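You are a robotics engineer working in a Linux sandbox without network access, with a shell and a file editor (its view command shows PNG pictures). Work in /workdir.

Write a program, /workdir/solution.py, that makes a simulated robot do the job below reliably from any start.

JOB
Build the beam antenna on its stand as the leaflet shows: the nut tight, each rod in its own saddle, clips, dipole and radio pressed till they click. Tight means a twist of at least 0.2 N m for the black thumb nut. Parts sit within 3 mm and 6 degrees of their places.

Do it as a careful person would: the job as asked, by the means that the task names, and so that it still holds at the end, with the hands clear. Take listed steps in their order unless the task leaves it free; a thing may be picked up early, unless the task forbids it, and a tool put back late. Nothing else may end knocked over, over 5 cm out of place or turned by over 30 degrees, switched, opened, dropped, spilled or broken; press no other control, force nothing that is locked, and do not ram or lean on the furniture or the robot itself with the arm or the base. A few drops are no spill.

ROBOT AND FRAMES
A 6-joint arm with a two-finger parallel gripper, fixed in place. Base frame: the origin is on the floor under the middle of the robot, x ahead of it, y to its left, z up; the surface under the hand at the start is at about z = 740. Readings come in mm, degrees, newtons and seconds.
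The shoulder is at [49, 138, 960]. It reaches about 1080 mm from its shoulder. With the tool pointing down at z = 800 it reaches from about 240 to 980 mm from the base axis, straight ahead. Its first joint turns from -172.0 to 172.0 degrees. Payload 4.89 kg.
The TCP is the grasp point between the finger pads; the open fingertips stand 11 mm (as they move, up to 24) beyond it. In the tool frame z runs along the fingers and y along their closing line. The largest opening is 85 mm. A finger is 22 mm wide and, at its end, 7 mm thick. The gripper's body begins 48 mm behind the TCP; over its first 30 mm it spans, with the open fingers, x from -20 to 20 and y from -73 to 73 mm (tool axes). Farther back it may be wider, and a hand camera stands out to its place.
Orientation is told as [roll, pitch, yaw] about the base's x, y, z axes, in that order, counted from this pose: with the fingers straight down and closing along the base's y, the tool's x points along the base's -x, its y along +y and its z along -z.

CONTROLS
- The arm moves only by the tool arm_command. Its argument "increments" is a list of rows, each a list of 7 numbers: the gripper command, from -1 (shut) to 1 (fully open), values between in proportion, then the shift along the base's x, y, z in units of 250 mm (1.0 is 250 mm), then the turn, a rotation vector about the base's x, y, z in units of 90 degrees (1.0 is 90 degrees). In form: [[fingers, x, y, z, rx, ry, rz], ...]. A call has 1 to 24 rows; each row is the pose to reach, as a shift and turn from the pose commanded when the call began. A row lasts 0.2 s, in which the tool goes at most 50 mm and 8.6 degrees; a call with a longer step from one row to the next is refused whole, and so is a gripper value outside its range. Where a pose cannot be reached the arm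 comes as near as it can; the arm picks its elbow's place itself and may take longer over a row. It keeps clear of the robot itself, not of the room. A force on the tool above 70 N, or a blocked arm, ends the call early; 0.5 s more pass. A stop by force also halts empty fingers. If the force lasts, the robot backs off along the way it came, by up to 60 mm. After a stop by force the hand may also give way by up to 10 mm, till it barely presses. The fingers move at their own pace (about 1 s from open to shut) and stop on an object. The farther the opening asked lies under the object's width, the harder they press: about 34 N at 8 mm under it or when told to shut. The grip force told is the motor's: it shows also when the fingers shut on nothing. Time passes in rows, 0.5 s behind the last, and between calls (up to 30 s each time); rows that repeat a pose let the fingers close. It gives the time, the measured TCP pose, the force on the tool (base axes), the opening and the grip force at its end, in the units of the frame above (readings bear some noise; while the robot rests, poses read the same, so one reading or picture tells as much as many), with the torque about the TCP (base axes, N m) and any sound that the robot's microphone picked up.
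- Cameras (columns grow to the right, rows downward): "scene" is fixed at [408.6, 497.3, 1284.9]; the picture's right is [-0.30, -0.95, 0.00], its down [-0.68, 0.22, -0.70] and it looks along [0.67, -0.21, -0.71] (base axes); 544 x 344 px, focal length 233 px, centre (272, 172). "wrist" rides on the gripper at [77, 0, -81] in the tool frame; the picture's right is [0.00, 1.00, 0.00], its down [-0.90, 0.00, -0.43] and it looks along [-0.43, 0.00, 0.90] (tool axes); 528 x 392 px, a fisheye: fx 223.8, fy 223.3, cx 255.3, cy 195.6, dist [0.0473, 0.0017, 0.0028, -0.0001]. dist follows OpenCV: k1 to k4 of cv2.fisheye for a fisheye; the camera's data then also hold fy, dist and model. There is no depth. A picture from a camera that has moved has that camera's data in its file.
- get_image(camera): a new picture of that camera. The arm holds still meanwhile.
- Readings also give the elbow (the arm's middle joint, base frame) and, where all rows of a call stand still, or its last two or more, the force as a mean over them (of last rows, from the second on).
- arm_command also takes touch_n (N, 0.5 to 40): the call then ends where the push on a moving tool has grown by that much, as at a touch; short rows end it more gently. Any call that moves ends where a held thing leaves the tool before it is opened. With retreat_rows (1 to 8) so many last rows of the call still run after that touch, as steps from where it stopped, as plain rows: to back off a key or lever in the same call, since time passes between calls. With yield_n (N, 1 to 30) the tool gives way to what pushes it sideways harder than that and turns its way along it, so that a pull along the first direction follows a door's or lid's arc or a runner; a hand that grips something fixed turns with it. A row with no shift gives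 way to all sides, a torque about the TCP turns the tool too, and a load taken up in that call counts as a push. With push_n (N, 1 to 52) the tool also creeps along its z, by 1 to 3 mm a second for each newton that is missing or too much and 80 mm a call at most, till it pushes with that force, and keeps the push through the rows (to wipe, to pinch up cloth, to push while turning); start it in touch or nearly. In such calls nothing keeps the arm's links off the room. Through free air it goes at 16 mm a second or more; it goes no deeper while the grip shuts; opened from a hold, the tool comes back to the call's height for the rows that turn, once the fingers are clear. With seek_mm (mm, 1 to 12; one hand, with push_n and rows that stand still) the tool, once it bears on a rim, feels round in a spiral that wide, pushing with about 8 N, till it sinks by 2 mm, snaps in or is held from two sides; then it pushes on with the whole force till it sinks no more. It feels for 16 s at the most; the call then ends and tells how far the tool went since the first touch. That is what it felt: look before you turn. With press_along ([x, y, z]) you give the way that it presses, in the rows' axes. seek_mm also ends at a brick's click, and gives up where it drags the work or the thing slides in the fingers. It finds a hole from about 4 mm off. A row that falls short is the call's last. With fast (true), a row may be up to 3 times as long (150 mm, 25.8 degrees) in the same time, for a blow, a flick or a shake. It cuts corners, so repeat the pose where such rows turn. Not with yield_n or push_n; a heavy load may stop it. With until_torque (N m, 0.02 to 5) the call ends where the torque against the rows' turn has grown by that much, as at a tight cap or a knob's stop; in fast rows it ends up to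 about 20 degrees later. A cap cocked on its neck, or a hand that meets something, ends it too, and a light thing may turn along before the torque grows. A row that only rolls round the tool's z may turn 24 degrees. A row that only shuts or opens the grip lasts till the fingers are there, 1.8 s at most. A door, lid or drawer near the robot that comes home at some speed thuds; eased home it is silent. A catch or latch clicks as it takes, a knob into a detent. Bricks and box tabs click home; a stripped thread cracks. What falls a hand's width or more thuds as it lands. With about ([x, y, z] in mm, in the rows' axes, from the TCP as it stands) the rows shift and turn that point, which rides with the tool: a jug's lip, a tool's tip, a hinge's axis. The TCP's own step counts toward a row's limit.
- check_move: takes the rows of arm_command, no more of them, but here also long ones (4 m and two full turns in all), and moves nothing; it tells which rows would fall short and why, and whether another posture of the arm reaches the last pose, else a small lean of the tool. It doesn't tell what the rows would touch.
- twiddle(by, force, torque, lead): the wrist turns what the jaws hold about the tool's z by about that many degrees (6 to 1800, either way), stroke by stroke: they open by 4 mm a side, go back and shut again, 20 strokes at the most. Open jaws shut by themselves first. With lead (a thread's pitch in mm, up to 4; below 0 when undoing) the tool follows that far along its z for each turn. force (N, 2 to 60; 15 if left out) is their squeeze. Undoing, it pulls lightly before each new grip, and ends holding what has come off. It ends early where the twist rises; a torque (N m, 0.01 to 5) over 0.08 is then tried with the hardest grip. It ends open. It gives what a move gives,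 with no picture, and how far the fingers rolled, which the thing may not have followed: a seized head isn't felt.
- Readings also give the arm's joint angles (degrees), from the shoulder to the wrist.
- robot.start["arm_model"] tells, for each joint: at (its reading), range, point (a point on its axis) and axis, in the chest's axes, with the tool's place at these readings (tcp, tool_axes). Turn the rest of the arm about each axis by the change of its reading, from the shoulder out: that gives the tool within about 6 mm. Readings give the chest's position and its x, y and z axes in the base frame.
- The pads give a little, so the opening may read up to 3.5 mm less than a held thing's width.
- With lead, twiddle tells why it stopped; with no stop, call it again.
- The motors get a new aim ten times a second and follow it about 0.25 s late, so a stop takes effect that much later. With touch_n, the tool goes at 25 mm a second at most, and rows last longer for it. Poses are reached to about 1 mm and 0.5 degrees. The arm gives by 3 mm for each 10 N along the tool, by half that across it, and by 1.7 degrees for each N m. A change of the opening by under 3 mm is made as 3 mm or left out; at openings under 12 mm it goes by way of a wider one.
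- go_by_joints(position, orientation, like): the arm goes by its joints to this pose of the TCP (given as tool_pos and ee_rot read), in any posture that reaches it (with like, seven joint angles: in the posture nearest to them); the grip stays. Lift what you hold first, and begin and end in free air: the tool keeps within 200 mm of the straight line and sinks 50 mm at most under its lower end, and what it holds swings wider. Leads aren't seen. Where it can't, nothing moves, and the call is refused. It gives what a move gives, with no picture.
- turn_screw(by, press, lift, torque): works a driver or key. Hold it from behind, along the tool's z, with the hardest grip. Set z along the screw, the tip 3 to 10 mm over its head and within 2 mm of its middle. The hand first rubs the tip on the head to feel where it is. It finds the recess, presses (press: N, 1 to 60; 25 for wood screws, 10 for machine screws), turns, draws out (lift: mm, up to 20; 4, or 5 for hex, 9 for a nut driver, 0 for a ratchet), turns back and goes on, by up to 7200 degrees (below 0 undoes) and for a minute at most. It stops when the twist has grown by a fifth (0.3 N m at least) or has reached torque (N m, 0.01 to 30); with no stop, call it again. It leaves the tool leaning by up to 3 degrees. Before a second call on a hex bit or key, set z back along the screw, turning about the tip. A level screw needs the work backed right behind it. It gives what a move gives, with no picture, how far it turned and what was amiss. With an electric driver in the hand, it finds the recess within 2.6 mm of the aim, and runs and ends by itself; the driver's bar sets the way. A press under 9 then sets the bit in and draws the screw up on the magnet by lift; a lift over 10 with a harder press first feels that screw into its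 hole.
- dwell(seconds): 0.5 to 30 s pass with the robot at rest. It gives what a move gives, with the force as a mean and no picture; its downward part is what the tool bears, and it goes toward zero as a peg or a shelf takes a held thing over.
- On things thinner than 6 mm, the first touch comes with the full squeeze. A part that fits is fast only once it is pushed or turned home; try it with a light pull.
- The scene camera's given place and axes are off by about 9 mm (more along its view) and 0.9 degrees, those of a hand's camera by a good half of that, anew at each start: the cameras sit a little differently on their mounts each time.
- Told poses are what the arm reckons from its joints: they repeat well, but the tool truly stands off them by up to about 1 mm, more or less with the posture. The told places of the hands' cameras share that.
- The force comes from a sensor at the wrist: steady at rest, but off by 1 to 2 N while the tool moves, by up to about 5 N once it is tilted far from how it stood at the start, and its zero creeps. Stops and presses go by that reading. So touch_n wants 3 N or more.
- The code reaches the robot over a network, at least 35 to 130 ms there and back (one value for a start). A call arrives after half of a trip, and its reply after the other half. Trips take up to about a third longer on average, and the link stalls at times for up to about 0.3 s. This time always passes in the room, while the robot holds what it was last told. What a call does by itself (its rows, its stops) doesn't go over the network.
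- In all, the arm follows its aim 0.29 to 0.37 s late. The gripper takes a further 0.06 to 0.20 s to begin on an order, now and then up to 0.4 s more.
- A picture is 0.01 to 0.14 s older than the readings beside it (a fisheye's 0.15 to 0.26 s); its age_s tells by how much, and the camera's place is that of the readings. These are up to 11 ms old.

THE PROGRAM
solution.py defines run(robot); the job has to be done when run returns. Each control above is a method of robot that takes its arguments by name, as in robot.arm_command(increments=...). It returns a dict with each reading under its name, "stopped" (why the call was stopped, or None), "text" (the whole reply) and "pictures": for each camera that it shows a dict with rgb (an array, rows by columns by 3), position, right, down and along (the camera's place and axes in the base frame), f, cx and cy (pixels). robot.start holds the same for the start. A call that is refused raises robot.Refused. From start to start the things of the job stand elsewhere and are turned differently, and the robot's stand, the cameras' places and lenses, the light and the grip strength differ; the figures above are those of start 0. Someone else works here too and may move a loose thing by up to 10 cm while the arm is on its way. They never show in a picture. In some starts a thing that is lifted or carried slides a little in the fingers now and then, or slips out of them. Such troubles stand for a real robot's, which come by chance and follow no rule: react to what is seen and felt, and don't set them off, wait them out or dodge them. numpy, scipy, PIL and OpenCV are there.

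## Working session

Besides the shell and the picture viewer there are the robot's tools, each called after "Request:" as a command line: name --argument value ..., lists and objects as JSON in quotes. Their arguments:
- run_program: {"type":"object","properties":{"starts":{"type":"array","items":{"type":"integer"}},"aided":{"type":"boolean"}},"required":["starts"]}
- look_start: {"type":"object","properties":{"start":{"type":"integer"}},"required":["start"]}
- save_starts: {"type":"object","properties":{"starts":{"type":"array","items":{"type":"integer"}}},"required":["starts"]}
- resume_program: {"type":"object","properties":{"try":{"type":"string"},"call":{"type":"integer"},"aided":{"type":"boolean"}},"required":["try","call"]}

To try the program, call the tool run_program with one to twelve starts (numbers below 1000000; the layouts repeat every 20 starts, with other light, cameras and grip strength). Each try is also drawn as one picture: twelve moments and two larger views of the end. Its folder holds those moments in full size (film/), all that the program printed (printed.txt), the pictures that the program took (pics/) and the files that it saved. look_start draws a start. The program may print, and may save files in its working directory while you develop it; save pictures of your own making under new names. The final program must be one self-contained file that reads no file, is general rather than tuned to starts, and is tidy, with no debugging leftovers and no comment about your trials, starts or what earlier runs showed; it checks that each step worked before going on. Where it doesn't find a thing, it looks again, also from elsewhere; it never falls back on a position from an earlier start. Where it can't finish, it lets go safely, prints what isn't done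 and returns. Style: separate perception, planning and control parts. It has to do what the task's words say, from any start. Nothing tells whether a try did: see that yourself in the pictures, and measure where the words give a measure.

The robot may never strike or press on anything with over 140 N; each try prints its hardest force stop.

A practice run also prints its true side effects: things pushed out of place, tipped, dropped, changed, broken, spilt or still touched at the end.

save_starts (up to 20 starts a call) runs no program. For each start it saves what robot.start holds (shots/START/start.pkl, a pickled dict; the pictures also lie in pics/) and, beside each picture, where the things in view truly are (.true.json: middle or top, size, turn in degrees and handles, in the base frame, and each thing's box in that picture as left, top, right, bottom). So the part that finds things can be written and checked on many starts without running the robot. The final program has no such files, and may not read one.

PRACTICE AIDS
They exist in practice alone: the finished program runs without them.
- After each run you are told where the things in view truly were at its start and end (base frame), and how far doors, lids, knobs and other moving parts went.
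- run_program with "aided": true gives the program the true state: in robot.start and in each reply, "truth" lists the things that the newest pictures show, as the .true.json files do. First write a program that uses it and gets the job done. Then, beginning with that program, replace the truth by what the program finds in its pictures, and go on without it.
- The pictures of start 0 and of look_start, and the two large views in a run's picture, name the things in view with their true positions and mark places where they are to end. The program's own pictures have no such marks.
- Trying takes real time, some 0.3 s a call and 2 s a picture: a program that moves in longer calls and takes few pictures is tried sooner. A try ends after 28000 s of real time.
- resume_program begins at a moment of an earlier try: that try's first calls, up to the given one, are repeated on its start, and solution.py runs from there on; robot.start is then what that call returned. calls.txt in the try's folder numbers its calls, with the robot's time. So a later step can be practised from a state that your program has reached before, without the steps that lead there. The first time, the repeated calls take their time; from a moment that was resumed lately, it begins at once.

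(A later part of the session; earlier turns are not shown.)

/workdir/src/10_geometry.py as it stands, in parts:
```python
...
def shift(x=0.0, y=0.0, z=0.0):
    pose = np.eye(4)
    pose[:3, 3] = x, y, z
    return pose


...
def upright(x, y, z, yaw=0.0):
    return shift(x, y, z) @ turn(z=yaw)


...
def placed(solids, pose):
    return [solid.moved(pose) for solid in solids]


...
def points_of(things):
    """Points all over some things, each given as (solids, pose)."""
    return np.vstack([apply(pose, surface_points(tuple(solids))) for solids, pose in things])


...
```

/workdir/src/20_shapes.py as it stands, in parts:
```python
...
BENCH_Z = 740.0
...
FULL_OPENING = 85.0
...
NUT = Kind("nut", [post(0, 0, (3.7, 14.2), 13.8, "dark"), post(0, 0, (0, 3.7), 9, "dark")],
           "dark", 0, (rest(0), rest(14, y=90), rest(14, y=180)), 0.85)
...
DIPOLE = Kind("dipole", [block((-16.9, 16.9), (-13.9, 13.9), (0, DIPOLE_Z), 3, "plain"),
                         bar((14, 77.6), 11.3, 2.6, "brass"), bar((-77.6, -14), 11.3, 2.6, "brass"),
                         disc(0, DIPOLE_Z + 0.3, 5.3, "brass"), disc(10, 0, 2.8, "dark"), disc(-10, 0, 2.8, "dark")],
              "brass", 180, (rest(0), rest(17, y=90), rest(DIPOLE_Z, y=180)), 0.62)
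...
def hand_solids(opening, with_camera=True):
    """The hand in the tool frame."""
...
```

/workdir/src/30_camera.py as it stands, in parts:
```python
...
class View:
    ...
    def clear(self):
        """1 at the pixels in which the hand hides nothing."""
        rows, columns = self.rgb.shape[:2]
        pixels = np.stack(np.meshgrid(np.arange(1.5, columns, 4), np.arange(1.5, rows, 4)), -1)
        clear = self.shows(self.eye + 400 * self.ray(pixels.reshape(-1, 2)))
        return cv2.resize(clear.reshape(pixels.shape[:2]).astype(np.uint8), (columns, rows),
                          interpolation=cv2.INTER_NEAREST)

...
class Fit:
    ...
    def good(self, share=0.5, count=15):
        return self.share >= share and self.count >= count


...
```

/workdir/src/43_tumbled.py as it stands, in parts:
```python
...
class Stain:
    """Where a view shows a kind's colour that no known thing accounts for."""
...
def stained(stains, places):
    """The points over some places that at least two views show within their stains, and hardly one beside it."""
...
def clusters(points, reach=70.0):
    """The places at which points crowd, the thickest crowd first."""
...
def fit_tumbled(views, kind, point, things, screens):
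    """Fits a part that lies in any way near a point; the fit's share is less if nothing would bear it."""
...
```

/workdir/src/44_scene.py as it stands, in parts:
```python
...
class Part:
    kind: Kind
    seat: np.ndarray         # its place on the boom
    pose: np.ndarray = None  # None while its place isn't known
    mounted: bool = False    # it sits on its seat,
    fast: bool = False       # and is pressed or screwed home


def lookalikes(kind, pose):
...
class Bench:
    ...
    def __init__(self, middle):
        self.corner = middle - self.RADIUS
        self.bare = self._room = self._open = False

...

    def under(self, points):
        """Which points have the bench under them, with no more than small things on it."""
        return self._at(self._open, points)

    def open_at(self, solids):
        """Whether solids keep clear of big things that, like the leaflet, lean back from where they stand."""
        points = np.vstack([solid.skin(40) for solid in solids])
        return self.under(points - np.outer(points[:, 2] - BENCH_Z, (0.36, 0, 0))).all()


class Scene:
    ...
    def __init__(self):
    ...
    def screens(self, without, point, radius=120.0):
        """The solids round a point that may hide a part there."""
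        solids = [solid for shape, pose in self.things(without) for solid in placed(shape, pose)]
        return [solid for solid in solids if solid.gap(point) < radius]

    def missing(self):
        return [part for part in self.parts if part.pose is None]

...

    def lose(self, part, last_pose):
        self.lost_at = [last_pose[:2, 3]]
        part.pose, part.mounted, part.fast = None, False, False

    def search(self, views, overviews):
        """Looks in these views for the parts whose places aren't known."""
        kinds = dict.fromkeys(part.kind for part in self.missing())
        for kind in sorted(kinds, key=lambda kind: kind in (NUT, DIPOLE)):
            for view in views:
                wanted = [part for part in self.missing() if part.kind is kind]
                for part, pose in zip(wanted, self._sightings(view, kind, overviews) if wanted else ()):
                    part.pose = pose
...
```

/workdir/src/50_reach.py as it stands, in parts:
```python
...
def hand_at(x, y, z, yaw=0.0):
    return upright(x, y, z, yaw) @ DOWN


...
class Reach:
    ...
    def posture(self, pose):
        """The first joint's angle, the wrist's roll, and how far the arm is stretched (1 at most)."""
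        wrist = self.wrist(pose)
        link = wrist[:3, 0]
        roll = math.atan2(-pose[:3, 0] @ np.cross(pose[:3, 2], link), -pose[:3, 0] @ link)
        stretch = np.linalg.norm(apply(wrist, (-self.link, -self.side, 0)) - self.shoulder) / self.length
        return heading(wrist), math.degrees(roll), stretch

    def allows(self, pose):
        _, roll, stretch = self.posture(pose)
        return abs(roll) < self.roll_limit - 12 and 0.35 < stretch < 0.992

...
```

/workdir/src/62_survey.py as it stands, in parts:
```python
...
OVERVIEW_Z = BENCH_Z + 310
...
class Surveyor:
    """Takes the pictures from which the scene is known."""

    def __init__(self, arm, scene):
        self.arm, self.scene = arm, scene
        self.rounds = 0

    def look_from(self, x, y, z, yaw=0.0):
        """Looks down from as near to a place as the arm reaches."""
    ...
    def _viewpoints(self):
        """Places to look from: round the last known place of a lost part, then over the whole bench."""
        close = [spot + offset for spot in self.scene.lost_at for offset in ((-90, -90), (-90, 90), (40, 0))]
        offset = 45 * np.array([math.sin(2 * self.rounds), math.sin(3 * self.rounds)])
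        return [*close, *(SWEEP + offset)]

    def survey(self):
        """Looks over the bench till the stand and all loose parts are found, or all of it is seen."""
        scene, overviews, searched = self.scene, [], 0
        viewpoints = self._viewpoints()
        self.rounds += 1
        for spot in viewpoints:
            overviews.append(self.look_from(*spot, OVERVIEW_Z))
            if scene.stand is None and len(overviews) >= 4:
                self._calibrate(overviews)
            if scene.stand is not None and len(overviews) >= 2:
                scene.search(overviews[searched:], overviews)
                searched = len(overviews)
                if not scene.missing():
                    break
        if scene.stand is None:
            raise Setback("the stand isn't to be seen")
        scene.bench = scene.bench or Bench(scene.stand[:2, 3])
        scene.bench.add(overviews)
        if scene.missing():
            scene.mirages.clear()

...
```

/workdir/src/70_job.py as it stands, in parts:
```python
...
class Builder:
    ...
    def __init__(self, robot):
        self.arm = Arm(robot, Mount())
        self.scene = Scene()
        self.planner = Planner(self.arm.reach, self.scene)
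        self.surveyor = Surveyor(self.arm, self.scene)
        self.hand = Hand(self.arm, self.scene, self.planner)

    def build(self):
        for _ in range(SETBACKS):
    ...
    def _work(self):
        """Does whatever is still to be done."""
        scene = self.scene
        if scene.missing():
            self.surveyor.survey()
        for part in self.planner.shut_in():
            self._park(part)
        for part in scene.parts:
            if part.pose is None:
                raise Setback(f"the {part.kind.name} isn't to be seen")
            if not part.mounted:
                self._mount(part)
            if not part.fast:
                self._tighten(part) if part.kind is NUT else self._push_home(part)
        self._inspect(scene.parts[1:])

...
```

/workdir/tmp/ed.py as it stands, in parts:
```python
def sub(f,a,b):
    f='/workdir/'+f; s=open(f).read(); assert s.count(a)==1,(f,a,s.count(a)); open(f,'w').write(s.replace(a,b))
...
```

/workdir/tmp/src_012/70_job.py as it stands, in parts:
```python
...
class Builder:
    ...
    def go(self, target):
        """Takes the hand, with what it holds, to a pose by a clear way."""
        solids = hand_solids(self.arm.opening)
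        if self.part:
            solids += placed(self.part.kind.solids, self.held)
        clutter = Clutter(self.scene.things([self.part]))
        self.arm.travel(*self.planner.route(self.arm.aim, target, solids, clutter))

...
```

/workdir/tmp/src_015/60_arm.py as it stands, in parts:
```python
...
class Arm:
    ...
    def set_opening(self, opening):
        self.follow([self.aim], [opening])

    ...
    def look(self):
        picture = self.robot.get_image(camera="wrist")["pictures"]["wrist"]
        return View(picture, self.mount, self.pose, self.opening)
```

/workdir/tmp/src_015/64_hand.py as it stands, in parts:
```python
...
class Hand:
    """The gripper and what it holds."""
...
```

```bash
cd /workdir && cat hooks.py dev.py res.sh lg.sh show.sh tmp/ed.py tmp/t4.py tmp/e2.py
```

```text
# ---- dev hooks ----
import pickle as _pk, time as _tm, sys as _sys, base64 as _b64, zlib as _zl, traceback as _tb
np.set_printoptions(suppress=True,linewidth=200,precision=2)
_LOG=open('log.txt','w')
_N=[0,0]; _T0=_tm.process_time()
def log(*a): print(f'[{_N[0]} v{_N[1]} {_tm.process_time()-_T0:.0f}s]',*a,file=_LOG,flush=True)
def P(pose): return None if pose is None else np.r_[pose[:3,3],yaw_of(pose),angle_between(pose[:3,2],UP)].round(2)
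def H(pose): return np.r_[pose[:3,3],heading(pose),angle_between(pose[:3,2],-UP)].round(2)
class _Spy:
    def __init__(s,r): s.r=r; s.start=r.start; s.Refused=r.Refused
    def __getattr__(s,n):
        def f(**k):
            r=getattr(s.r,n)(**k); _N[0]+=1
            if n=='get_image': s.img=r; return r
            k2={a:b for a,b in k.items() if a not in('increments','press_along')}
            extra=[l for l in r['text'].split('\n') if not l.startswith(('time','tool_pos','ee_rot','contact_f','torque','width','gripper_f','joint','elbow','chest','mean force'))]
            if 'tool_pos' in r: log('   ',n[:7],len(k.get('increments',[])),k2 or '',H(tool_pose(r)),'F',np.array(r['contact_force']),'T',np.array(r['torque']),'w',r['width'],'t',r['time'],*extra)
            else: log(n,r['text'])
            return r
        return f
def _wrap(cls,name,before=None,after=None):
    old=getattr(cls,name) if cls else globals()[name]
    def f(*a,**k):
        x=before(*a,**k) if before else None
        r=old(*a,**k)
        if after: after(r,x,*a,**k)
        return r
    setattr(cls,name,f) if cls else globals().__setitem__(name,f)
_ai=Arm.__init__
Arm.__init__=lambda s,robot,mount: _ai(s,_Spy(robot),mount)
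def _looked(v,x,s):
    _N[1]+=1; v.n=_N[1]
    _pk.dump(dict(pic=s.robot.img['pictures']['wrist'],tool=v.tool,opening=s.opening,error=s.mount.error.copy(),truth=s.robot.img.get('truth')),open(f'v{_N[1]:03d}.pkl','wb'))
_wrap(Arm,'look',after=_looked)
_LAST=[None]
_wrap(None,'refine_pose',after=lambda r,*a,**k:_LAST.__setitem__(0,r))
def _sh(): return '%.2f/%d'%(_LAST[0].share,_LAST[0].count)
_wrap(None,'fit_held',after=lambda r,x,v,kind,held:log('held',untwist(inverse(held)@r.pose),'%.2f/%d'%(r.share,r.count)))
_wrap(Scene,'refit',lambda s,v,p:p.pose,lambda r,x,s,v,p:log('refit',r,P(p.pose),'was',P(x),_sh()))
_wrap(Scene,'seated',after=lambda r,x,s,v,p:log('seated',p.kind.name,r,untwist(inverse(p.pose)@_LAST[0].pose),_sh()))
_wrap(Scene,'refit_boom',after=lambda r,x,s,v:log('boom now',P(s.boom.pose),_sh()))
_wrap(Scene,'sighted_goal',after=lambda r,x,s,v,p,g,h:log('sighted',(r-g)[:3,3],round(wrap(yaw_of(r)-yaw_of(g)),2),_sh()))
_wrap(Hand,'gap',after=lambda r,x,s,g:log('gap %.2f'%r))
_wrap(Surveyor,'survey',lambda s:(log('SURVEY'),s.scene.missing())[1],lambda r,x,s:[log('found',p.kind.name,P(p.pose)) for p in x])
_wrap(Surveyor,'_calibrate',after=lambda r,x,s,o:log('calib',s.arm.mount.error,P(s.scene.stand)))
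_si=Setback.__init__
def _sinit(s,m): _si(s,m); log('SETBACK',m)
Setback.__init__=_sinit
def save_state(b):
    sc=b.scene
    d=dict(error=b.arm.mount.error,told=b.arm.mount._told[:12],stand=sc.stand,parts=[(p.pose,p.mounted,p.fast) for p in sc.parts],fix={k:v[1] for k,v in sc.fixtures.items()},
           fingers=b.arm.asked_opening,aim=b.arm.aim,bench=None if sc.bench is None else (sc.bench.corner,sc.bench.bare.astype(np.uint8)))
    open(f'state_{_N[0]}.txt','w').write(_b64.b64encode(_zl.compress(_pk.dumps(d))).decode())
def load_state(b,txt,n=0):
    d=_pk.loads(_zl.decompress(_b64.b64decode(txt))); sc=b.scene; _N[0]=n
    b.arm.mount.error=d['error']; b.arm.mount._told=d['told']; sc.stand=d['stand']
    for p,(q,m,*f) in zip(sc.parts,d['parts']): p.pose,p.mounted,p.fast=q,m,(f or [m])[0]
    sc.fixtures={k:({'rest':ROD_REST,'holder':HOLDER}[k],v) for k,v in d['fix'].items()}
    b.arm.asked_opening=d['fingers']; b.arm.aim=d['aim']
    if d.get('bench'):
        o,room=d['bench']; sc.bench=Bench(o+700); sc.bench.bare=room>0; sc.bench.add([])
for _n in ('_mount','_park','_tighten','_push_home'):
    _wrap(Builder,_n,lambda b,p,_n=_n:(log(_n[1:].upper(),p.kind.name,P(p.pose)),save_state(b)))
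_wrap(Hand,'pick',lambda s,p,w,refuge=None:log('way',w.pinch.point,w.pinch.closing,'open',w.opening,'back',w.back,H(w.source@w.grip),'>',H(w.goal@w.grip)))
import pickle,sys,glob,os
for f in sorted(glob.glob('/workdir/src/[0-9]*.py')): exec(compile(open(f).read(),f,'exec'))
R0=np.diag([-1.,1,-1])
def tp(r):
    T=shift(*r['tool_pos']); T[:3,:3]=Rotation.from_euler('xyz',r['ee_rot'],degrees=True).as_matrix()@R0; return T
def overlay(view,items,scale=3,box=None,gam=.6,edges=True):
    im=(255*np.clip(view.rgb/255,0,1)**gam).astype(np.uint8)[:,:,::-1]
    outs=[Outline(view,s,p,2) for s,p in items]; outs=[o for o in outs if o.count]
    if box is None:
        px=np.vstack([o.pixels for o in outs]) if outs else np.array([[100,100],[400,300]]); lo=np.maximum(px.min(0)-10,0).astype(int); hi=(px.max(0)+10).astype(int); box=(*lo,*hi)
    im=cv2.resize(im[box[1]:box[3],box[0]:box[2]],None,fx=scale,fy=scale,interpolation=cv2.INTER_CUBIC)
    for o in outs:
        f,s=o.edges(1.5)
        for p,ff,ss in zip(o.pixels,f,s):
            q=((p-box[:2]+.5)*scale-.5)
            cv2.circle(im,(int(round(q[0])),int(round(q[1]))),1,(0,255,0) if ss>.5 and abs(ff)<.9 else (0,0,255),-1)
    return im
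def tile(ims,width=1700,name='/workdir/tmp/a.png'):
    rows=[];row=[];w=0
    for im in ims:
        if row and w+im.shape[1]>width: rows.append(row);row=[];w=0
        row.append(im);w+=im.shape[1]+3
    rows.append(row); out=np.zeros((sum(max(i.shape[0] for i in r)+3 for r in rows),max(sum(i.shape[1]+3 for i in r) for r in rows),3),np.uint8); y=0
    for r in rows:
        x=0
        for im in r: out[y:y+im.shape[0],x:x+im.shape[1]]=im; x+=im.shape[1]+3
        y+=max(i.shape[0] for i in r)+3
    cv2.imwrite(name,out)
def fitdims(views,build,dims,free,pose,freedom,mount=False,iters=8):
    dims=dict(dims)
    for it in range(iters):
        reach=3 if it<3 else 1.5
        A=[];F=[];S=[]
        sol=build(dims)
        for v in views:
            o=Outline(v,sol,pose,reach)
            if not o.count: continue
            f,s=o.edges(reach)
            own=np.argmin([np.abs(x.gap(o.points))+(0 if x.look else 9)+(o.looks!=x.look)*5 for x in sol],0)
            cols=[];base=o.points.copy()
            for k in free:
                d2=dict(dims);d2[k]+=.05;s2=build(d2);P=base.copy()
                for i,(a,b) in enumerate(zip(sol,s2)):
                    m=own==i
                    if m.any(): P[m]=apply(b.pose,apply(inverse(a.pose),base[m])*(b.half+1e-9)/(a.half+1e-9))
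                o.points=P; cols.append(o.across(pose)/.05); o.points=base
            A.append(np.c_[o.slopes(pose),o.mount_slopes(pose),np.ones(o.count),np.array(cols).T.reshape(o.count,-1)]);F.append(f);S.append(s)
        A=np.vstack(A);F=np.hstack(F);S=np.hstack(S)
        pr=1/np.r_[np.maximum(freedom,1e-3),[10 if mount else 1e-3]*6,.3,[2]*len(free)]**2; st=np.zeros(A.shape[1])
        for _ in range(5):
            w=edge_weights(F-A@st,S,reach/2)/.5**2; H=(A.T*w)@A+np.diag(pr); st=np.linalg.solve(H,(A.T*w)@F)
        pose=pose@twist(st[:6]); views[0].mount.error=views[0].mount.error+st[6:12]
        for k,x in zip(free,st[13:]): dims[k]+=x
    sd=np.sqrt(np.diag(np.linalg.inv(H))); r=(F-A@st)[S>.5]
    print('pose',untwist(pose).round(2),'mount',views[0].mount.error.round(2),sd[6:12].round(2) if mount else '','bias %.2f'%st[12],'mad %.2f'%np.median(abs(r)),len(r),len(F))
    print('  ',' '.join(f'{k}={dims[k]:.2f}({s:.2f})' for k,s in zip(free,sd[13:])))
    return dims,pose
NAMES={'boom':'antenna boom','nut':'black thumb nut','clip':'orange rod clip','dipole':'white dipole block','radio':'teal link radio','leaflet':'leaflet','stand':'x',**{c+' rod':c+' antenna rod' for c in RODS}}
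np.set_printoptions(suppress=True,linewidth=200,precision=2)
def LV(run,n,mount=None):
    d=pickle.load(open(glob.glob(f'/workdir/runs/{run}*/v{n:03d}.pkl')[0],'rb'))
    m=Mount(); m.error=d['error']; v=View(d['pic'],m,d['tool'],d['opening']); v.truth=d['truth']
    if mount is not None: v.mount=mount
    return v
def P(pose): return np.r_[pose[:3,3],yaw_of(pose),angle_between(pose[:3,2],UP)].round(2)
def H(pose): return np.r_[pose[:3,3],heading(pose),angle_between(pose[:3,2],-UP)].round(2)
def show(run,ns,box=(150,130,370,330),scale=2.5,gam=.7):
    ims=[]
    for n in ns:
        v=LV(run,n); im=(255*np.clip(v.rgb/255,0,1)**gam).astype(np.uint8)[box[1]:box[3],box[0]:box[2],::-1]
        im=cv2.resize(im,None,fx=scale,fy=scale,interpolation=cv2.INTER_CUBIC); cv2.putText(im,str(n),(3,18),0,.7,(0,255,255),2); ims.append(im)
    tile(ims)
def state(run,n=None):
    import base64,zlib
    fs=sorted(glob.glob(f'/workdir/runs/{run}*/state_*.txt'),key=lambda f:int(f.split('_')[-1][:-4])); fs=[f for f in fs if n is None or int(f.split('_')[-1][:-4])<=n]
    d=pickle.loads(zlib.decompress(base64.b64decode(open(fs[-1]).read()))); sc=Scene(); sc.stand=d['stand']
    for p,(q,m,*f) in zip(sc.parts,d['parts']): p.pose,p.mounted,p.fast=q,m,(f or [m])[0]
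    sc.fixtures={k:({'rest':ROD_REST,'holder':HOLDER}[k],v) for k,v in d['fix'].items()}
    o,room=d['bench']; sc.bench=Bench(o+700); sc.bench.bare=room>0; sc.bench.add([]); return sc
#!/bin/bash
# res.sh run call devfile : build for resume_program; devfile uses resumed(robot)
cd /workdir; cat > tmp/_state.py <<F
def resumed(robot):
    b=Builder(robot); load_state(b,"$(cat runs/$1*/state_$2.txt)",$2); return b
F
./build.sh tmp/_state.py $3
#!/bin/bash
# lg.sh run from to : compact log
cat /workdir/runs/$1*/log.txt | awk -v a=$2 -v b=$3 '{n=substr($1,2)+0; if(n>=a&&n<=b)print}' | grep -v STATE | sed -E "s/; the commanded pose now.*//; s/the force on the tool changed by as much as was asked/TOUCH/; s/arm_com//; s/ [0-9]+s\]/]/; s/ +/ /g; s/\[ /[/g; s/(0\.[0-9]{2})[0-9]+/\1/; s/'//g" | cut -c1-${4:-260}
#!/bin/bash
cd /workdir; OMP_NUM_THREADS=1 python3 -c "exec(open('dev.py').read()); $1"
def sub(f,a,b):
    f='/workdir/'+f; s=open(f).read(); assert s.count(a)==1,(f,a,s.count(a)); open(f,'w').write(s.replace(a,b))
def cut(f,a,b,new=''):
    f='/workdir/'+f; s=open(f).read(); assert s.count(a)==1,(f,a,s.count(a)); i=s.index(a); j=s.index(b,i) if b else len(s); open(f,'w').write(s[:i]+new+s[j:])
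exec(open('/workdir/dev.py').read())
import time
_fl=fit_level
def fit_level(*a):
    r=_fl(*a); 
    if V: print('      ',a[4][3],P(r.pose),r.pose[:3,2].round(2),'%.2f/%d'%(r.share,r.count))
    return r
V=len(sys.argv)>1
def test(run,ns,k,sc,c):
    part=sc.parts[k]; part.pose=None; vs=[LV(run,n) for n in ns]; t0=time.time(); c=np.array(c,float)
    f=fit_tumbled(vs,part.kind,c,sc.things(),sc.screens((),c,200))
    print(part.kind.name,ns,'-' if f.pose is None else (apply(f.pose,core_of(part.kind)[0][:3,3]).round(1),f.pose[:3,2].round(2)),'%.2f/%d'%(f.share,f.count),'%.0fs'%(time.time()-t0),'truth',c)
    return [overlay(v,[(part.kind.solids,f.pose)],3) for v in vs[:2]] if f.pose is not None else []
ims=[]
for ns,k,c in (((3,4,5),7,(475,222,748)),((8,9,10),7,(480,55,746)),((13,14,15),8,(508,156,754)),((18,19,20),1,(599,-150,753)),((23,24,25),1,(608,-153,747)),((28,29,30),12,(767,-115,757)),((33,34,35),12,(769,-120,750))):
    ims+=test('016',ns,k,state('016'),c)
ims+=test('015_start31',(65,66,67),13,state('015_start31'),(734,329,750))
ims+=test('015_start29',(31,32,33),2,state('015_start29'),(756,590,810))
tile(ims,1300)
def tumble(b,part,k):
    pl=b.planner; kind=part.kind; cl=Clutter(b.scene.things([part])); rest=kind.rests[k]
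    picks=[w for w in pl.picks(kind,part.pose,cl,grips_of(kind,180,True)) if slant(rest@w.grip)<64]
    for poses in itertools.islice(pl._free_places(part,rest),10):
        way=pl._transfer(picks,poses,cl)
        if way: break
    log('TUMBLE',kind.name,k); b.hand.pick(part,way,refuge=way.goal); b.hand.set_down(); log('POSE',kind.name,untwist(part.pose))
def around(b,part):
    c=apply(part.pose,part.kind.solids[0].pose[:3,3])
    b.hand.go(hand_at(*c[:2],c[2]+110,0)); b.arm.set_opening(85)
    for yaw in (-100,0,100):
        b.arm.travel(hand_at(*c[:2],c[2]+110,yaw)@shift(-35,0),pace=45); b.arm.look()
        log('VIEW',part.kind.name,[(t['centre'],t['yaw'],t['tilt']) for t in b.arm.robot.img['truth'] if np.linalg.norm(np.array(t['centre'])-c)<25])
def run(robot):
    b=resumed(robot); P_=b.scene.parts
    for part,seq in ((P_[7],(1,3)),(P_[8],(2,)),(P_[1],(1,2)),(P_[12],(1,2)),(P_[13],(0,))):
        for k in seq:
            try:
                tumble(b,part,k); around(b,part)
            except Exception as e:
                log('FAIL',_tb.format_exc()); b.hand.empty(); break
    save_state(b)
```

```bash
cd /workdir && cat > tmp/p1.py <<'F'
exec(open('/workdir/tmp/ed.py').read())
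# scene
sub('src/44_scene.py','''    fast: bool = False       # and is pressed or screwed home
''','''    fast: bool = False       # and is pressed or screwed home
    tumbled: bool = False    # it may have come to lie in any way
''')
sub('src/44_scene.py','''    def under(self, points):''','''    def area(self):
        """Places all over the bench."""
        return self.corner + self.CELL * np.argwhere(self._open)[:, ::-1]

    def under(self, points):''')
sub('src/44_scene.py','''    def lose(self, part, last_pose):
        self.lost_at = [last_pose[:2, 3]]
        part.pose, part.mounted, part.fast = None, False, False

    def search(self, views, overviews):
        """Looks in these views for the parts whose places aren't known."""
        kinds = dict.fromkeys(part.kind for part in self.missing())
        for kind in sorted(kinds, key=lambda kind: kind in (NUT, DIPOLE)):
            for view in views:
                wanted = [part for part in self.missing() if part.kind is kind]
''','''    def mislaid(self):
        """The parts whose places aren't known, but which should stand upright."""
        return [part for part in self.missing() if not part.tumbled]

    def lose(self, part, last_pose, tumbled=True):
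        self.lost_at = [last_pose[:2, 3]]
        part.pose, part.mounted, part.fast, part.tumbled = None, False, False, tumbled

    def suspects(self, stains):
        """Places where a lost part's colour shows, the nearest to where it was lost first."""
        return sorted(clusters(stained(stains, self.bench.area())),
                      key=lambda point: sum(np.linalg.norm(point[:2] - spot) for spot in self.lost_at))

    def identify(self, views, part, point):
        """Whether close views show a lost part near a point; notes how it lies, which may be on its seat."""
        fit = fit_tumbled(views, part.kind, point, self.things(), self.screens((), point, 250))
        if not fit.good(part.kind.proof - 0.1, 40):
            return False
        part.pose = fit.pose
        return True

    def search(self, views, overviews):
        """Looks in these views for the mislaid parts."""
        kinds = dict.fromkeys(part.kind for part in self.mislaid())
        for kind in sorted(kinds, key=lambda kind: kind in (NUT, DIPOLE)):
            for view in views:
                wanted = [part for part in self.mislaid() if part.kind is kind]
''')
# survey
sub('src/62_survey.py','''    def __init__(self, arm, scene):
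        self.arm, self.scene = arm, scene
''','''    def __init__(self, arm, scene, hand):
        self.arm, self.scene, self.hand = arm, scene, hand
''')
sub('src/62_survey.py','''                if not scene.missing():
                    break
''','''                if not scene.mislaid():
                    break
''')
sub('src/62_survey.py','''        if scene.missing():
            scene.mirages.clear()
''','''        if scene.mislaid():
            scene.mirages.clear()

    def hunt(self, part):
        """Seeks a part that may lie in any way: from above by its colour, then from close by its shape."""
        scene, stains, tried = self.scene, [], [np.full(3, np.inf)]
        self.arm.set_opening(FULL_OPENING)
        for spot in self._viewpoints():
            stains.append(Stain(self.look_from(*spot, OVERVIEW_Z), part.kind, scene.things()))
            for point in scene.suspects(stains)[:2] if len(stains) >= 3 else ():
                if np.linalg.norm(tried - point, axis=1).min() > 40:
                    tried.append(point)
                    if scene.identify(self._views_round(point), part, point):
                        return

    def _views_round(self, point):
        """Slanting pictures of a place from up to four sides, from as low as the things round it allow."""
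        arm, views = self.arm, []
        things = points_of(self.scene.things())
        top = things[np.linalg.norm((things - point)[:, :2], axis=1) < 150, 2].max(initial=BENCH_Z)
        height = max(top + 30, 2 * point[2] - BENCH_Z + 60 if point[2] < top - 10 else point[2] + 70)
        for yaw in (-135, -45, 45, 135):
            above = hand_at(*point[:2], height, arm.reach.posture(hand_at(*point))[0] + yaw)
            for aside in (0.45, 0.2, -0.2, -0.6):
                tool = above @ shift(aside * (height - point[2]))
                if arm.reach.allows(tool) and self.scene.bench.open_at(placed(hand_solids(FULL_OPENING), tool)):
                    self.hand.go(tool)
                    views.append(arm.look())
                    break
        return views
''')
sub('src/62_survey.py','''        offset = 45 * np.array([math.sin(2 * self.rounds), math.sin(3 * self.rounds)])
''','''        offset = 45 * np.array([math.sin(2 * self.rounds), math.sin(3 * self.rounds)])
        self.rounds += 1
''')
sub('src/62_survey.py','''        viewpoints = self._viewpoints()
        self.rounds += 1
        for spot in viewpoints:
''','''        for spot in self._viewpoints():
''')
sub('src/70_job.py','''        self.surveyor = Surveyor(self.arm, self.scene)
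        self.hand = Hand(self.arm, self.scene, self.planner)
''','''        self.hand = Hand(self.arm, self.scene, self.planner)
        self.surveyor = Surveyor(self.arm, self.scene, self.hand)
''')
sub('src/70_job.py','''        if scene.missing():
            self.surveyor.survey()
''','''        if scene.mislaid():
            self.surveyor.survey()
        for part in scene.missing():
            self.surveyor.hunt(part)
''')
F
python3 tmp/p1.py; ./lg.sh 015_start22 225 262 200; ls runs/015_start22 | grep state | tr '\n' ' '; grep -h -B1 -A3 "left the tool" runs/015*/log.txt | cut -c1-330 | head -40
```

```text
[225 v42] 11 [518.8 403.6 817.5 2.2 0.1] F [-0.1 0.5 0.6] T [-0.06 -0.02 0.02] w 44.5 t 478.1
[226 v43] refit True [519.03 403.49 740. 92.89 0. ] was [518.62 403.07 740.02 92.16 0. ] 1.00/68
[227 v43] 14 {touch_n: 5.0} [519.3 403.8 767.5 2.7 0.1] F [-0.1 0.1 0.7] T [0.02 -0.01 0.02] w 44.5 t 481.7
[228 v43] 1 [519.3 403.8 767.5 3.2 0.1] F [-0.1 -0.4 0.8] T [0.08 -0.01 0.02] w 28.1 t 483.2
[229 v43] 4 {touch_n: 12} [519.1 403.8 783.8 3.2 0.1] F [-0.2 0.1 -0.3] T [0. -0.04 0. ] w 28.1 t 484.7
[230 v43] 13 [670.5 589.1 864.8 -0. 0.1] F [-0.3 0.2 1. ] T [-0.03 -0.07 0.02] w 28.1 t 488.1
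[231 v44] held [0. 0.18 -0.11 -0. -0.02 -0.19] 0.93/44
[231 v44] sighted [0.13 -0.06 0.15] -0.08 0.84/131
[232 v44] 4 [671.4 589.3 855.6 -0. 0.1] F [-0.2 0.2 0.6] T [-0.01 -0.04 0.01] w 28.1 t 490.0
[233 v44] 7 {touch_n: 4} [671.2 589.4 846.9 -0. 0.1] F [0.5 1. 1.8] T [-0.09 0.06 0. ] w 28.1 t 491.9 stopped in row 7: TOUCH
[233 v44] gap 1.01
[233 v44] gap 1.01
[233 v44] gap 1.16
[234 v44] 8 {push_n: 18} [671. 589.6 845.8 0. 0.22] F [-4.1 -0.5 16.8] T [-0.31 0.12 0. ] w 28.1 t 494.2 heard: snap
[235 v44] 5 {push_n: 1.5} [671.1 589.6 845.8 -0. 0. ] F [-3. 1.2 1.4] T [-0.16 0. 0.01] w 28.1 t 495.9
[236 v44] 1 [672. 589.5 845.8 -0. 0. ] F [-1. 1. 0.3] T [-0.12 -0.15 0.02] w 35.1 t 497.7
[237 v44] 6 [671.1 589.4 895.6 -0. 0. ] F [-0.3 -0.3 -0.5] T [0.06 -0.04 -0.02] w 35.6 t 499.6
[238 v45] seated clip True [0.09 0.54 -0.08 0. 0. -0.29] 0.89/47
[238 v45] MOUNT clip [561.32 581.5 740.07 111.33 0. ]
[238 v45] way (0, 0, 8) 90 open 44.0 back 50.0 [561.32 581.5 767.49 21.33 0. ] > [670.55 479.29 845.55 -0.1 0. ]
[239 v45] 1 [671.1 589.4 895.6 -0. 0. ] F [-0.5 0. -0.2] T [0.03 -0.06 -0.01] w 44.5 t 501.1
[240 v45] 10 [561.7 581.5 817.6 21.2 0.32] F [-0.2 -0.2 1.2] T [0.05 -0.04 0.02] w 44.5 t 503.8
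[241 v46] refit True [561.36 581.13 740.05 112.66 0. ] was [561.32 581.5 740.07 111.33 0. ] 1.00/68
[242 v46] 14 {touch_n: 5.0} [561.7 580.6 767.5 22.7 0.14] F [-0.2 -0.3 0.7] T [0.05 -0.05 0.02] w 44.5 t 507.4
[243 v46] 1 [561.7 580.6 767.5 22.7 0.14] F [-0.2 0.2 0.7] T [-0.01 -0.04 0.01] w 28.1 t 508.9
[244 v46] 4 {touch_n: 12} [561.6 580.8 783.3 22.7 0.14] F [-0.1 0.1 -0.2] T [0. -0.02 -0.01] w 28.1 t 510.4
[245 v46] 11 [670.4 479.1 864.4 0.2 0.3] F [-0.5 0.4 0.8] T [-0.04 -0.07 0.02] w 28.1 t 513.3
[246 v47] held [0. -0.45 -0.05 -0. -0. -0. ] 0.96/44
[246 v47] sighted [-0.3 0.17 0.42] 0.02 0.92/255
[247 v47] 4 [670.5 479.3 856.1 -0.1 0.1] F [0. 0. 0.4] T [0.03 -0.01 0.02] w 28.1 t 515.2
[248 v47] 7 {touch_n: 4} [670.3 479.5 846.9 -0.1 0.1] F [-0.7 0.5 1.1] T [-0.04 -0.11 0.03] w 28.1 t 517.2 stopped in row 7: TOUCH
[248 v47] gap 0.85
[248 v47] gap 0.85
[248 v47] gap 1.27
[249 v47] 8 {push_n: 18} [670.4 479.7 846.5 -0.1 0.28] F [-3.9 -1.1 17.4] T [-0.1 0.02 -0.01] w 28.1 t 519.5
[250 v47] 8 {push_n: 25} [670.3 479.7 845.5 -0.1 0.28] F [-6.1 -3.5 25.6] T [-0.01 0.06 0.01] w 28.1 t 521.9 heard: snap
[251 v47] 5 {push_n: 1.5} [670.4 479.7 845.5 -0.1 0.1] F [-0.7 0. 0.6] T [0.04 -0.14 0.01] w 28.1 t 523.5
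[252 v47] 1 [670.4 479.7 845.5 -0.1 0.1] F [-0.6 -0.2 0.3] T [0.04 -0.09 0.02] w 35.6 t 524.6
[253 v47] 6 [669.9 479.4 895.2 -0.1 0.1] F [-0.2 0.6 -0.6] T [-0.08 -0.03 -0.01] w 35.6 t 526.5
[254 v48] seated clip True [0.08 0.6 -0.06 -0. 0. 0.14] 0.92/47
[254 v48] MOUNT clip [530.33 331.55 740. 62. 0. ]
[254 v48] way (0, 0, 8) 0 open 32.0 back 50.0 [530.33 331.55 769.13 62. 0. ] > [670.41 397.29 847.26 89.9 0. ]
[255 v48] 1 [669.9 479.4 895.2 -0.1 0.1] F [-0.3 0.8 -0.4] T [-0.1 -0.05 0. ] w 32.5 t 528.7
[256 v48] 15 [530.6 331.8 818.6 61.8 0.32] F [-0.6 -0.5 0.8] T [0.1 -0.1 0.02] w 32.5 t 532.4
[257 v49] refit True [529.62 332.03 739.96 62.19 0. ] was [530.33 331.55 740. 62. 0. ] 1.00/68
[258 v49] 14 {touch_n: 5.0} [529.3 332. 768.9 62.3 0.32] F [-0.5 0.6 0. ] T [-0.07 -0.08 0.02] w 32.5 t 536.0
[259 v49] 1 [529.3 332. 768.9 62.3 0.32] F [-0.1 0.8 0. ] T [-0.1 -0.01 0.03] w 16.1 t 537.5
[260 v49] 4 {touch_n: 12} [528.9 331.9 785. 62.3 0.32] F [-0.7 0.4 0. ] T [-0.04 -0.1 0. ] w 16.1 t 539.0
[261 v49] 11 [670.2 396.8 866.1 89.8 0.1] F [-1.1 0. 0.5] T [0.03 -0.17 0.01] w 16.1 t 542.0
[262 v50] held [0.41 -0.05 0.11 0. -0. -0.01] 1.00/30
[262 v50] sighted [-0.29 0.38 -0. ] 0.06 0.81/149
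state_158.txt state_171.txt state_184.txt state_197.txt state_210.txt state_223.txt state_238.txt state_254.txt state_269.txt state_285.txt state_29.txt state_301.txt state_317.txt state_41.txt state_54.txt state_66.txt state_79.txt state_94.txt [65 v18 25s]     arm_com 4 {'touch_n': 12} [596.6  595.7  784.6  102.6    0.36] F [-0.1  0.3  0.3] T [-0.04  0.   -0.02] w 16.0 t 126.6
[66 v18 26s]     arm_com 20  [579.1  550.7  801.1   82.6    0.42] F [ 0.4 -0.1  0.2] T [ 0.03  0.05 -0.01] w 6.1 t 128.1 stopped in row 4: the held thing left the tool; the commanded pose is now the measured one
[66 v18 26s] SETBACK stopped in row 4: the held thing left the tool; the commanded pose is now the measured one
[67 v18 26s]     arm_com 1  [579.1  550.7  801.1   82.6    0.36] F [0.4 0.1 0.1] T [-0.02  0.04 -0.01] w 6.1 t 128.9
[67 v18 26s] SURVEY
[68 v18 26s]     arm_com 20  [ 489.5   460.7  1050.4    -0.2     0.32] F [-0.3  0.3  0. ] T [-0.04 -0.03  0.  ] w 6.1 t 133.6
--
[198 v33 36s]     arm_com 5 {'touch_n': 12} [676.7 251.4 796.7   0.4   0. ] F [ 0.2  0.  -0.5] T [-0.02  0.04 -0.02] w 11.9 t 414.9
[199 v33 36s]     arm_com 13  [667.1 321.5 871.6   0.3   0.2] F [0.2 0.4 0.3] T [-0.06  0.03 -0.01] w 1.4 t 416.6 stopped in row 6: the held thing left the tool; the commanded pose is now the measured one
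[199 v33 36s] SETBACK stopped in row 6: the held thing left the tool; the commanded pose is now the measured one
[200 v33 36s]     arm_com 1  [666.9 321.6 871.6   0.4   0. ] F [-0.1 -0.6 -0.1] T [ 0.07 -0.02 -0.02] w 1.4 t 417.4
[200 v33 36s] SURVEY
[201 v33 36s]     arm_com 10  [ 576.3  231.3 1050.    -0.1    0. ] F [0.  0.2 0.3] T [-0.02  0.03  0.01] w 1.4 t 420.1
--
[180 v30 47s]     arm_com 4  [742.7  590.8  854.4   -0.03  15.2 ] F [ 1.3  1.2 -0.2] T [-0.17  0.2  -0.03] w 11.7 t 402.4
[181 v30 47s]     arm_com 10 {'touch_n': 4} [741.3  589.7  836.2   -0.03  14.7 ] F [-0.2  1.   0.2] T [-0.15  0.01 -0.02] w 2.1 t 405.3 stopped in row 10: the held thing left the tool; the commanded pose is now the measured one
[181 v30 47s] SETBACK the red rod slipped out
[182 v30 47s]     arm_com 1  [741.3  589.7  836.5   -0.03  14.7 ] F [-0.4  1.2  0. ] T [-0.19 -0.02 -0.03] w 2.1 t 406.2
[182 v30 47s] SURVEY
--
[352 v64 50s]     arm_com 5 {'touch_n': 12} [864.2   79.2  817.4    0.3    0.22] F [-0.1 -0.3 -0.7] T [ 0.05 -0.03 -0.02] w 20.0 t 705.2
[353 v64 50s]     arm_com 18  [676.4  423.9  908.2   29.1    0.32] F [ 0.  -0.3  0.2] T [ 0.06 -0.01 -0.01] w 9.1 t 708.9 heard: thud stopped in row 15: the held thing left the tool; the commanded pose is now the measured one
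[353 v64 50s] SETBACK stopped in row 15: the held thing left the tool; the commanded pose is now the measured one
[354 v64 50s]     arm_com 1  [676.5  423.7  908.2   29.1    0.14] F [-0.1 -0.2  0.1] T [ 0.03 -0.02  0.  ] w 9.1 t 709.8
[354 v64 50s] SURVEY
[355 v64 50s]     arm_com 12  [ 586.9  333.8 1050.1    0.1    0.2] F [0.  0.2 0.1] T [-0.03  0.01 -0.01] w 9.1 t 713.1
```

```bash
cd /workdir && ./show.sh "
sc=state('016'); sc.parts[12].pose=None
ims=[]
for n in (28,29,30,33,34,35):
    v=LV('016',n); s=Stain(v,DIPOLE,sc.things())
    im=(255*np.clip(v.rgb/255,0,1)**.7).astype(np.uint8)[:,:,::-1].copy(); a=im.copy(); a[s.away==0]=(255,0,255); a[s.depths==0]//=2
    c=v.project(np.array([768,-117,755.])).astype(int)
    ims.append(cv2.resize(np.hstack([x[max(c[1]-100,0):c[1]+100,c[0]-100:c[0]+100] for x in (im,a)]),None,fx=1.3,fy=1.3))
tile(ims,1600)
"
```

```text
(no output)
```

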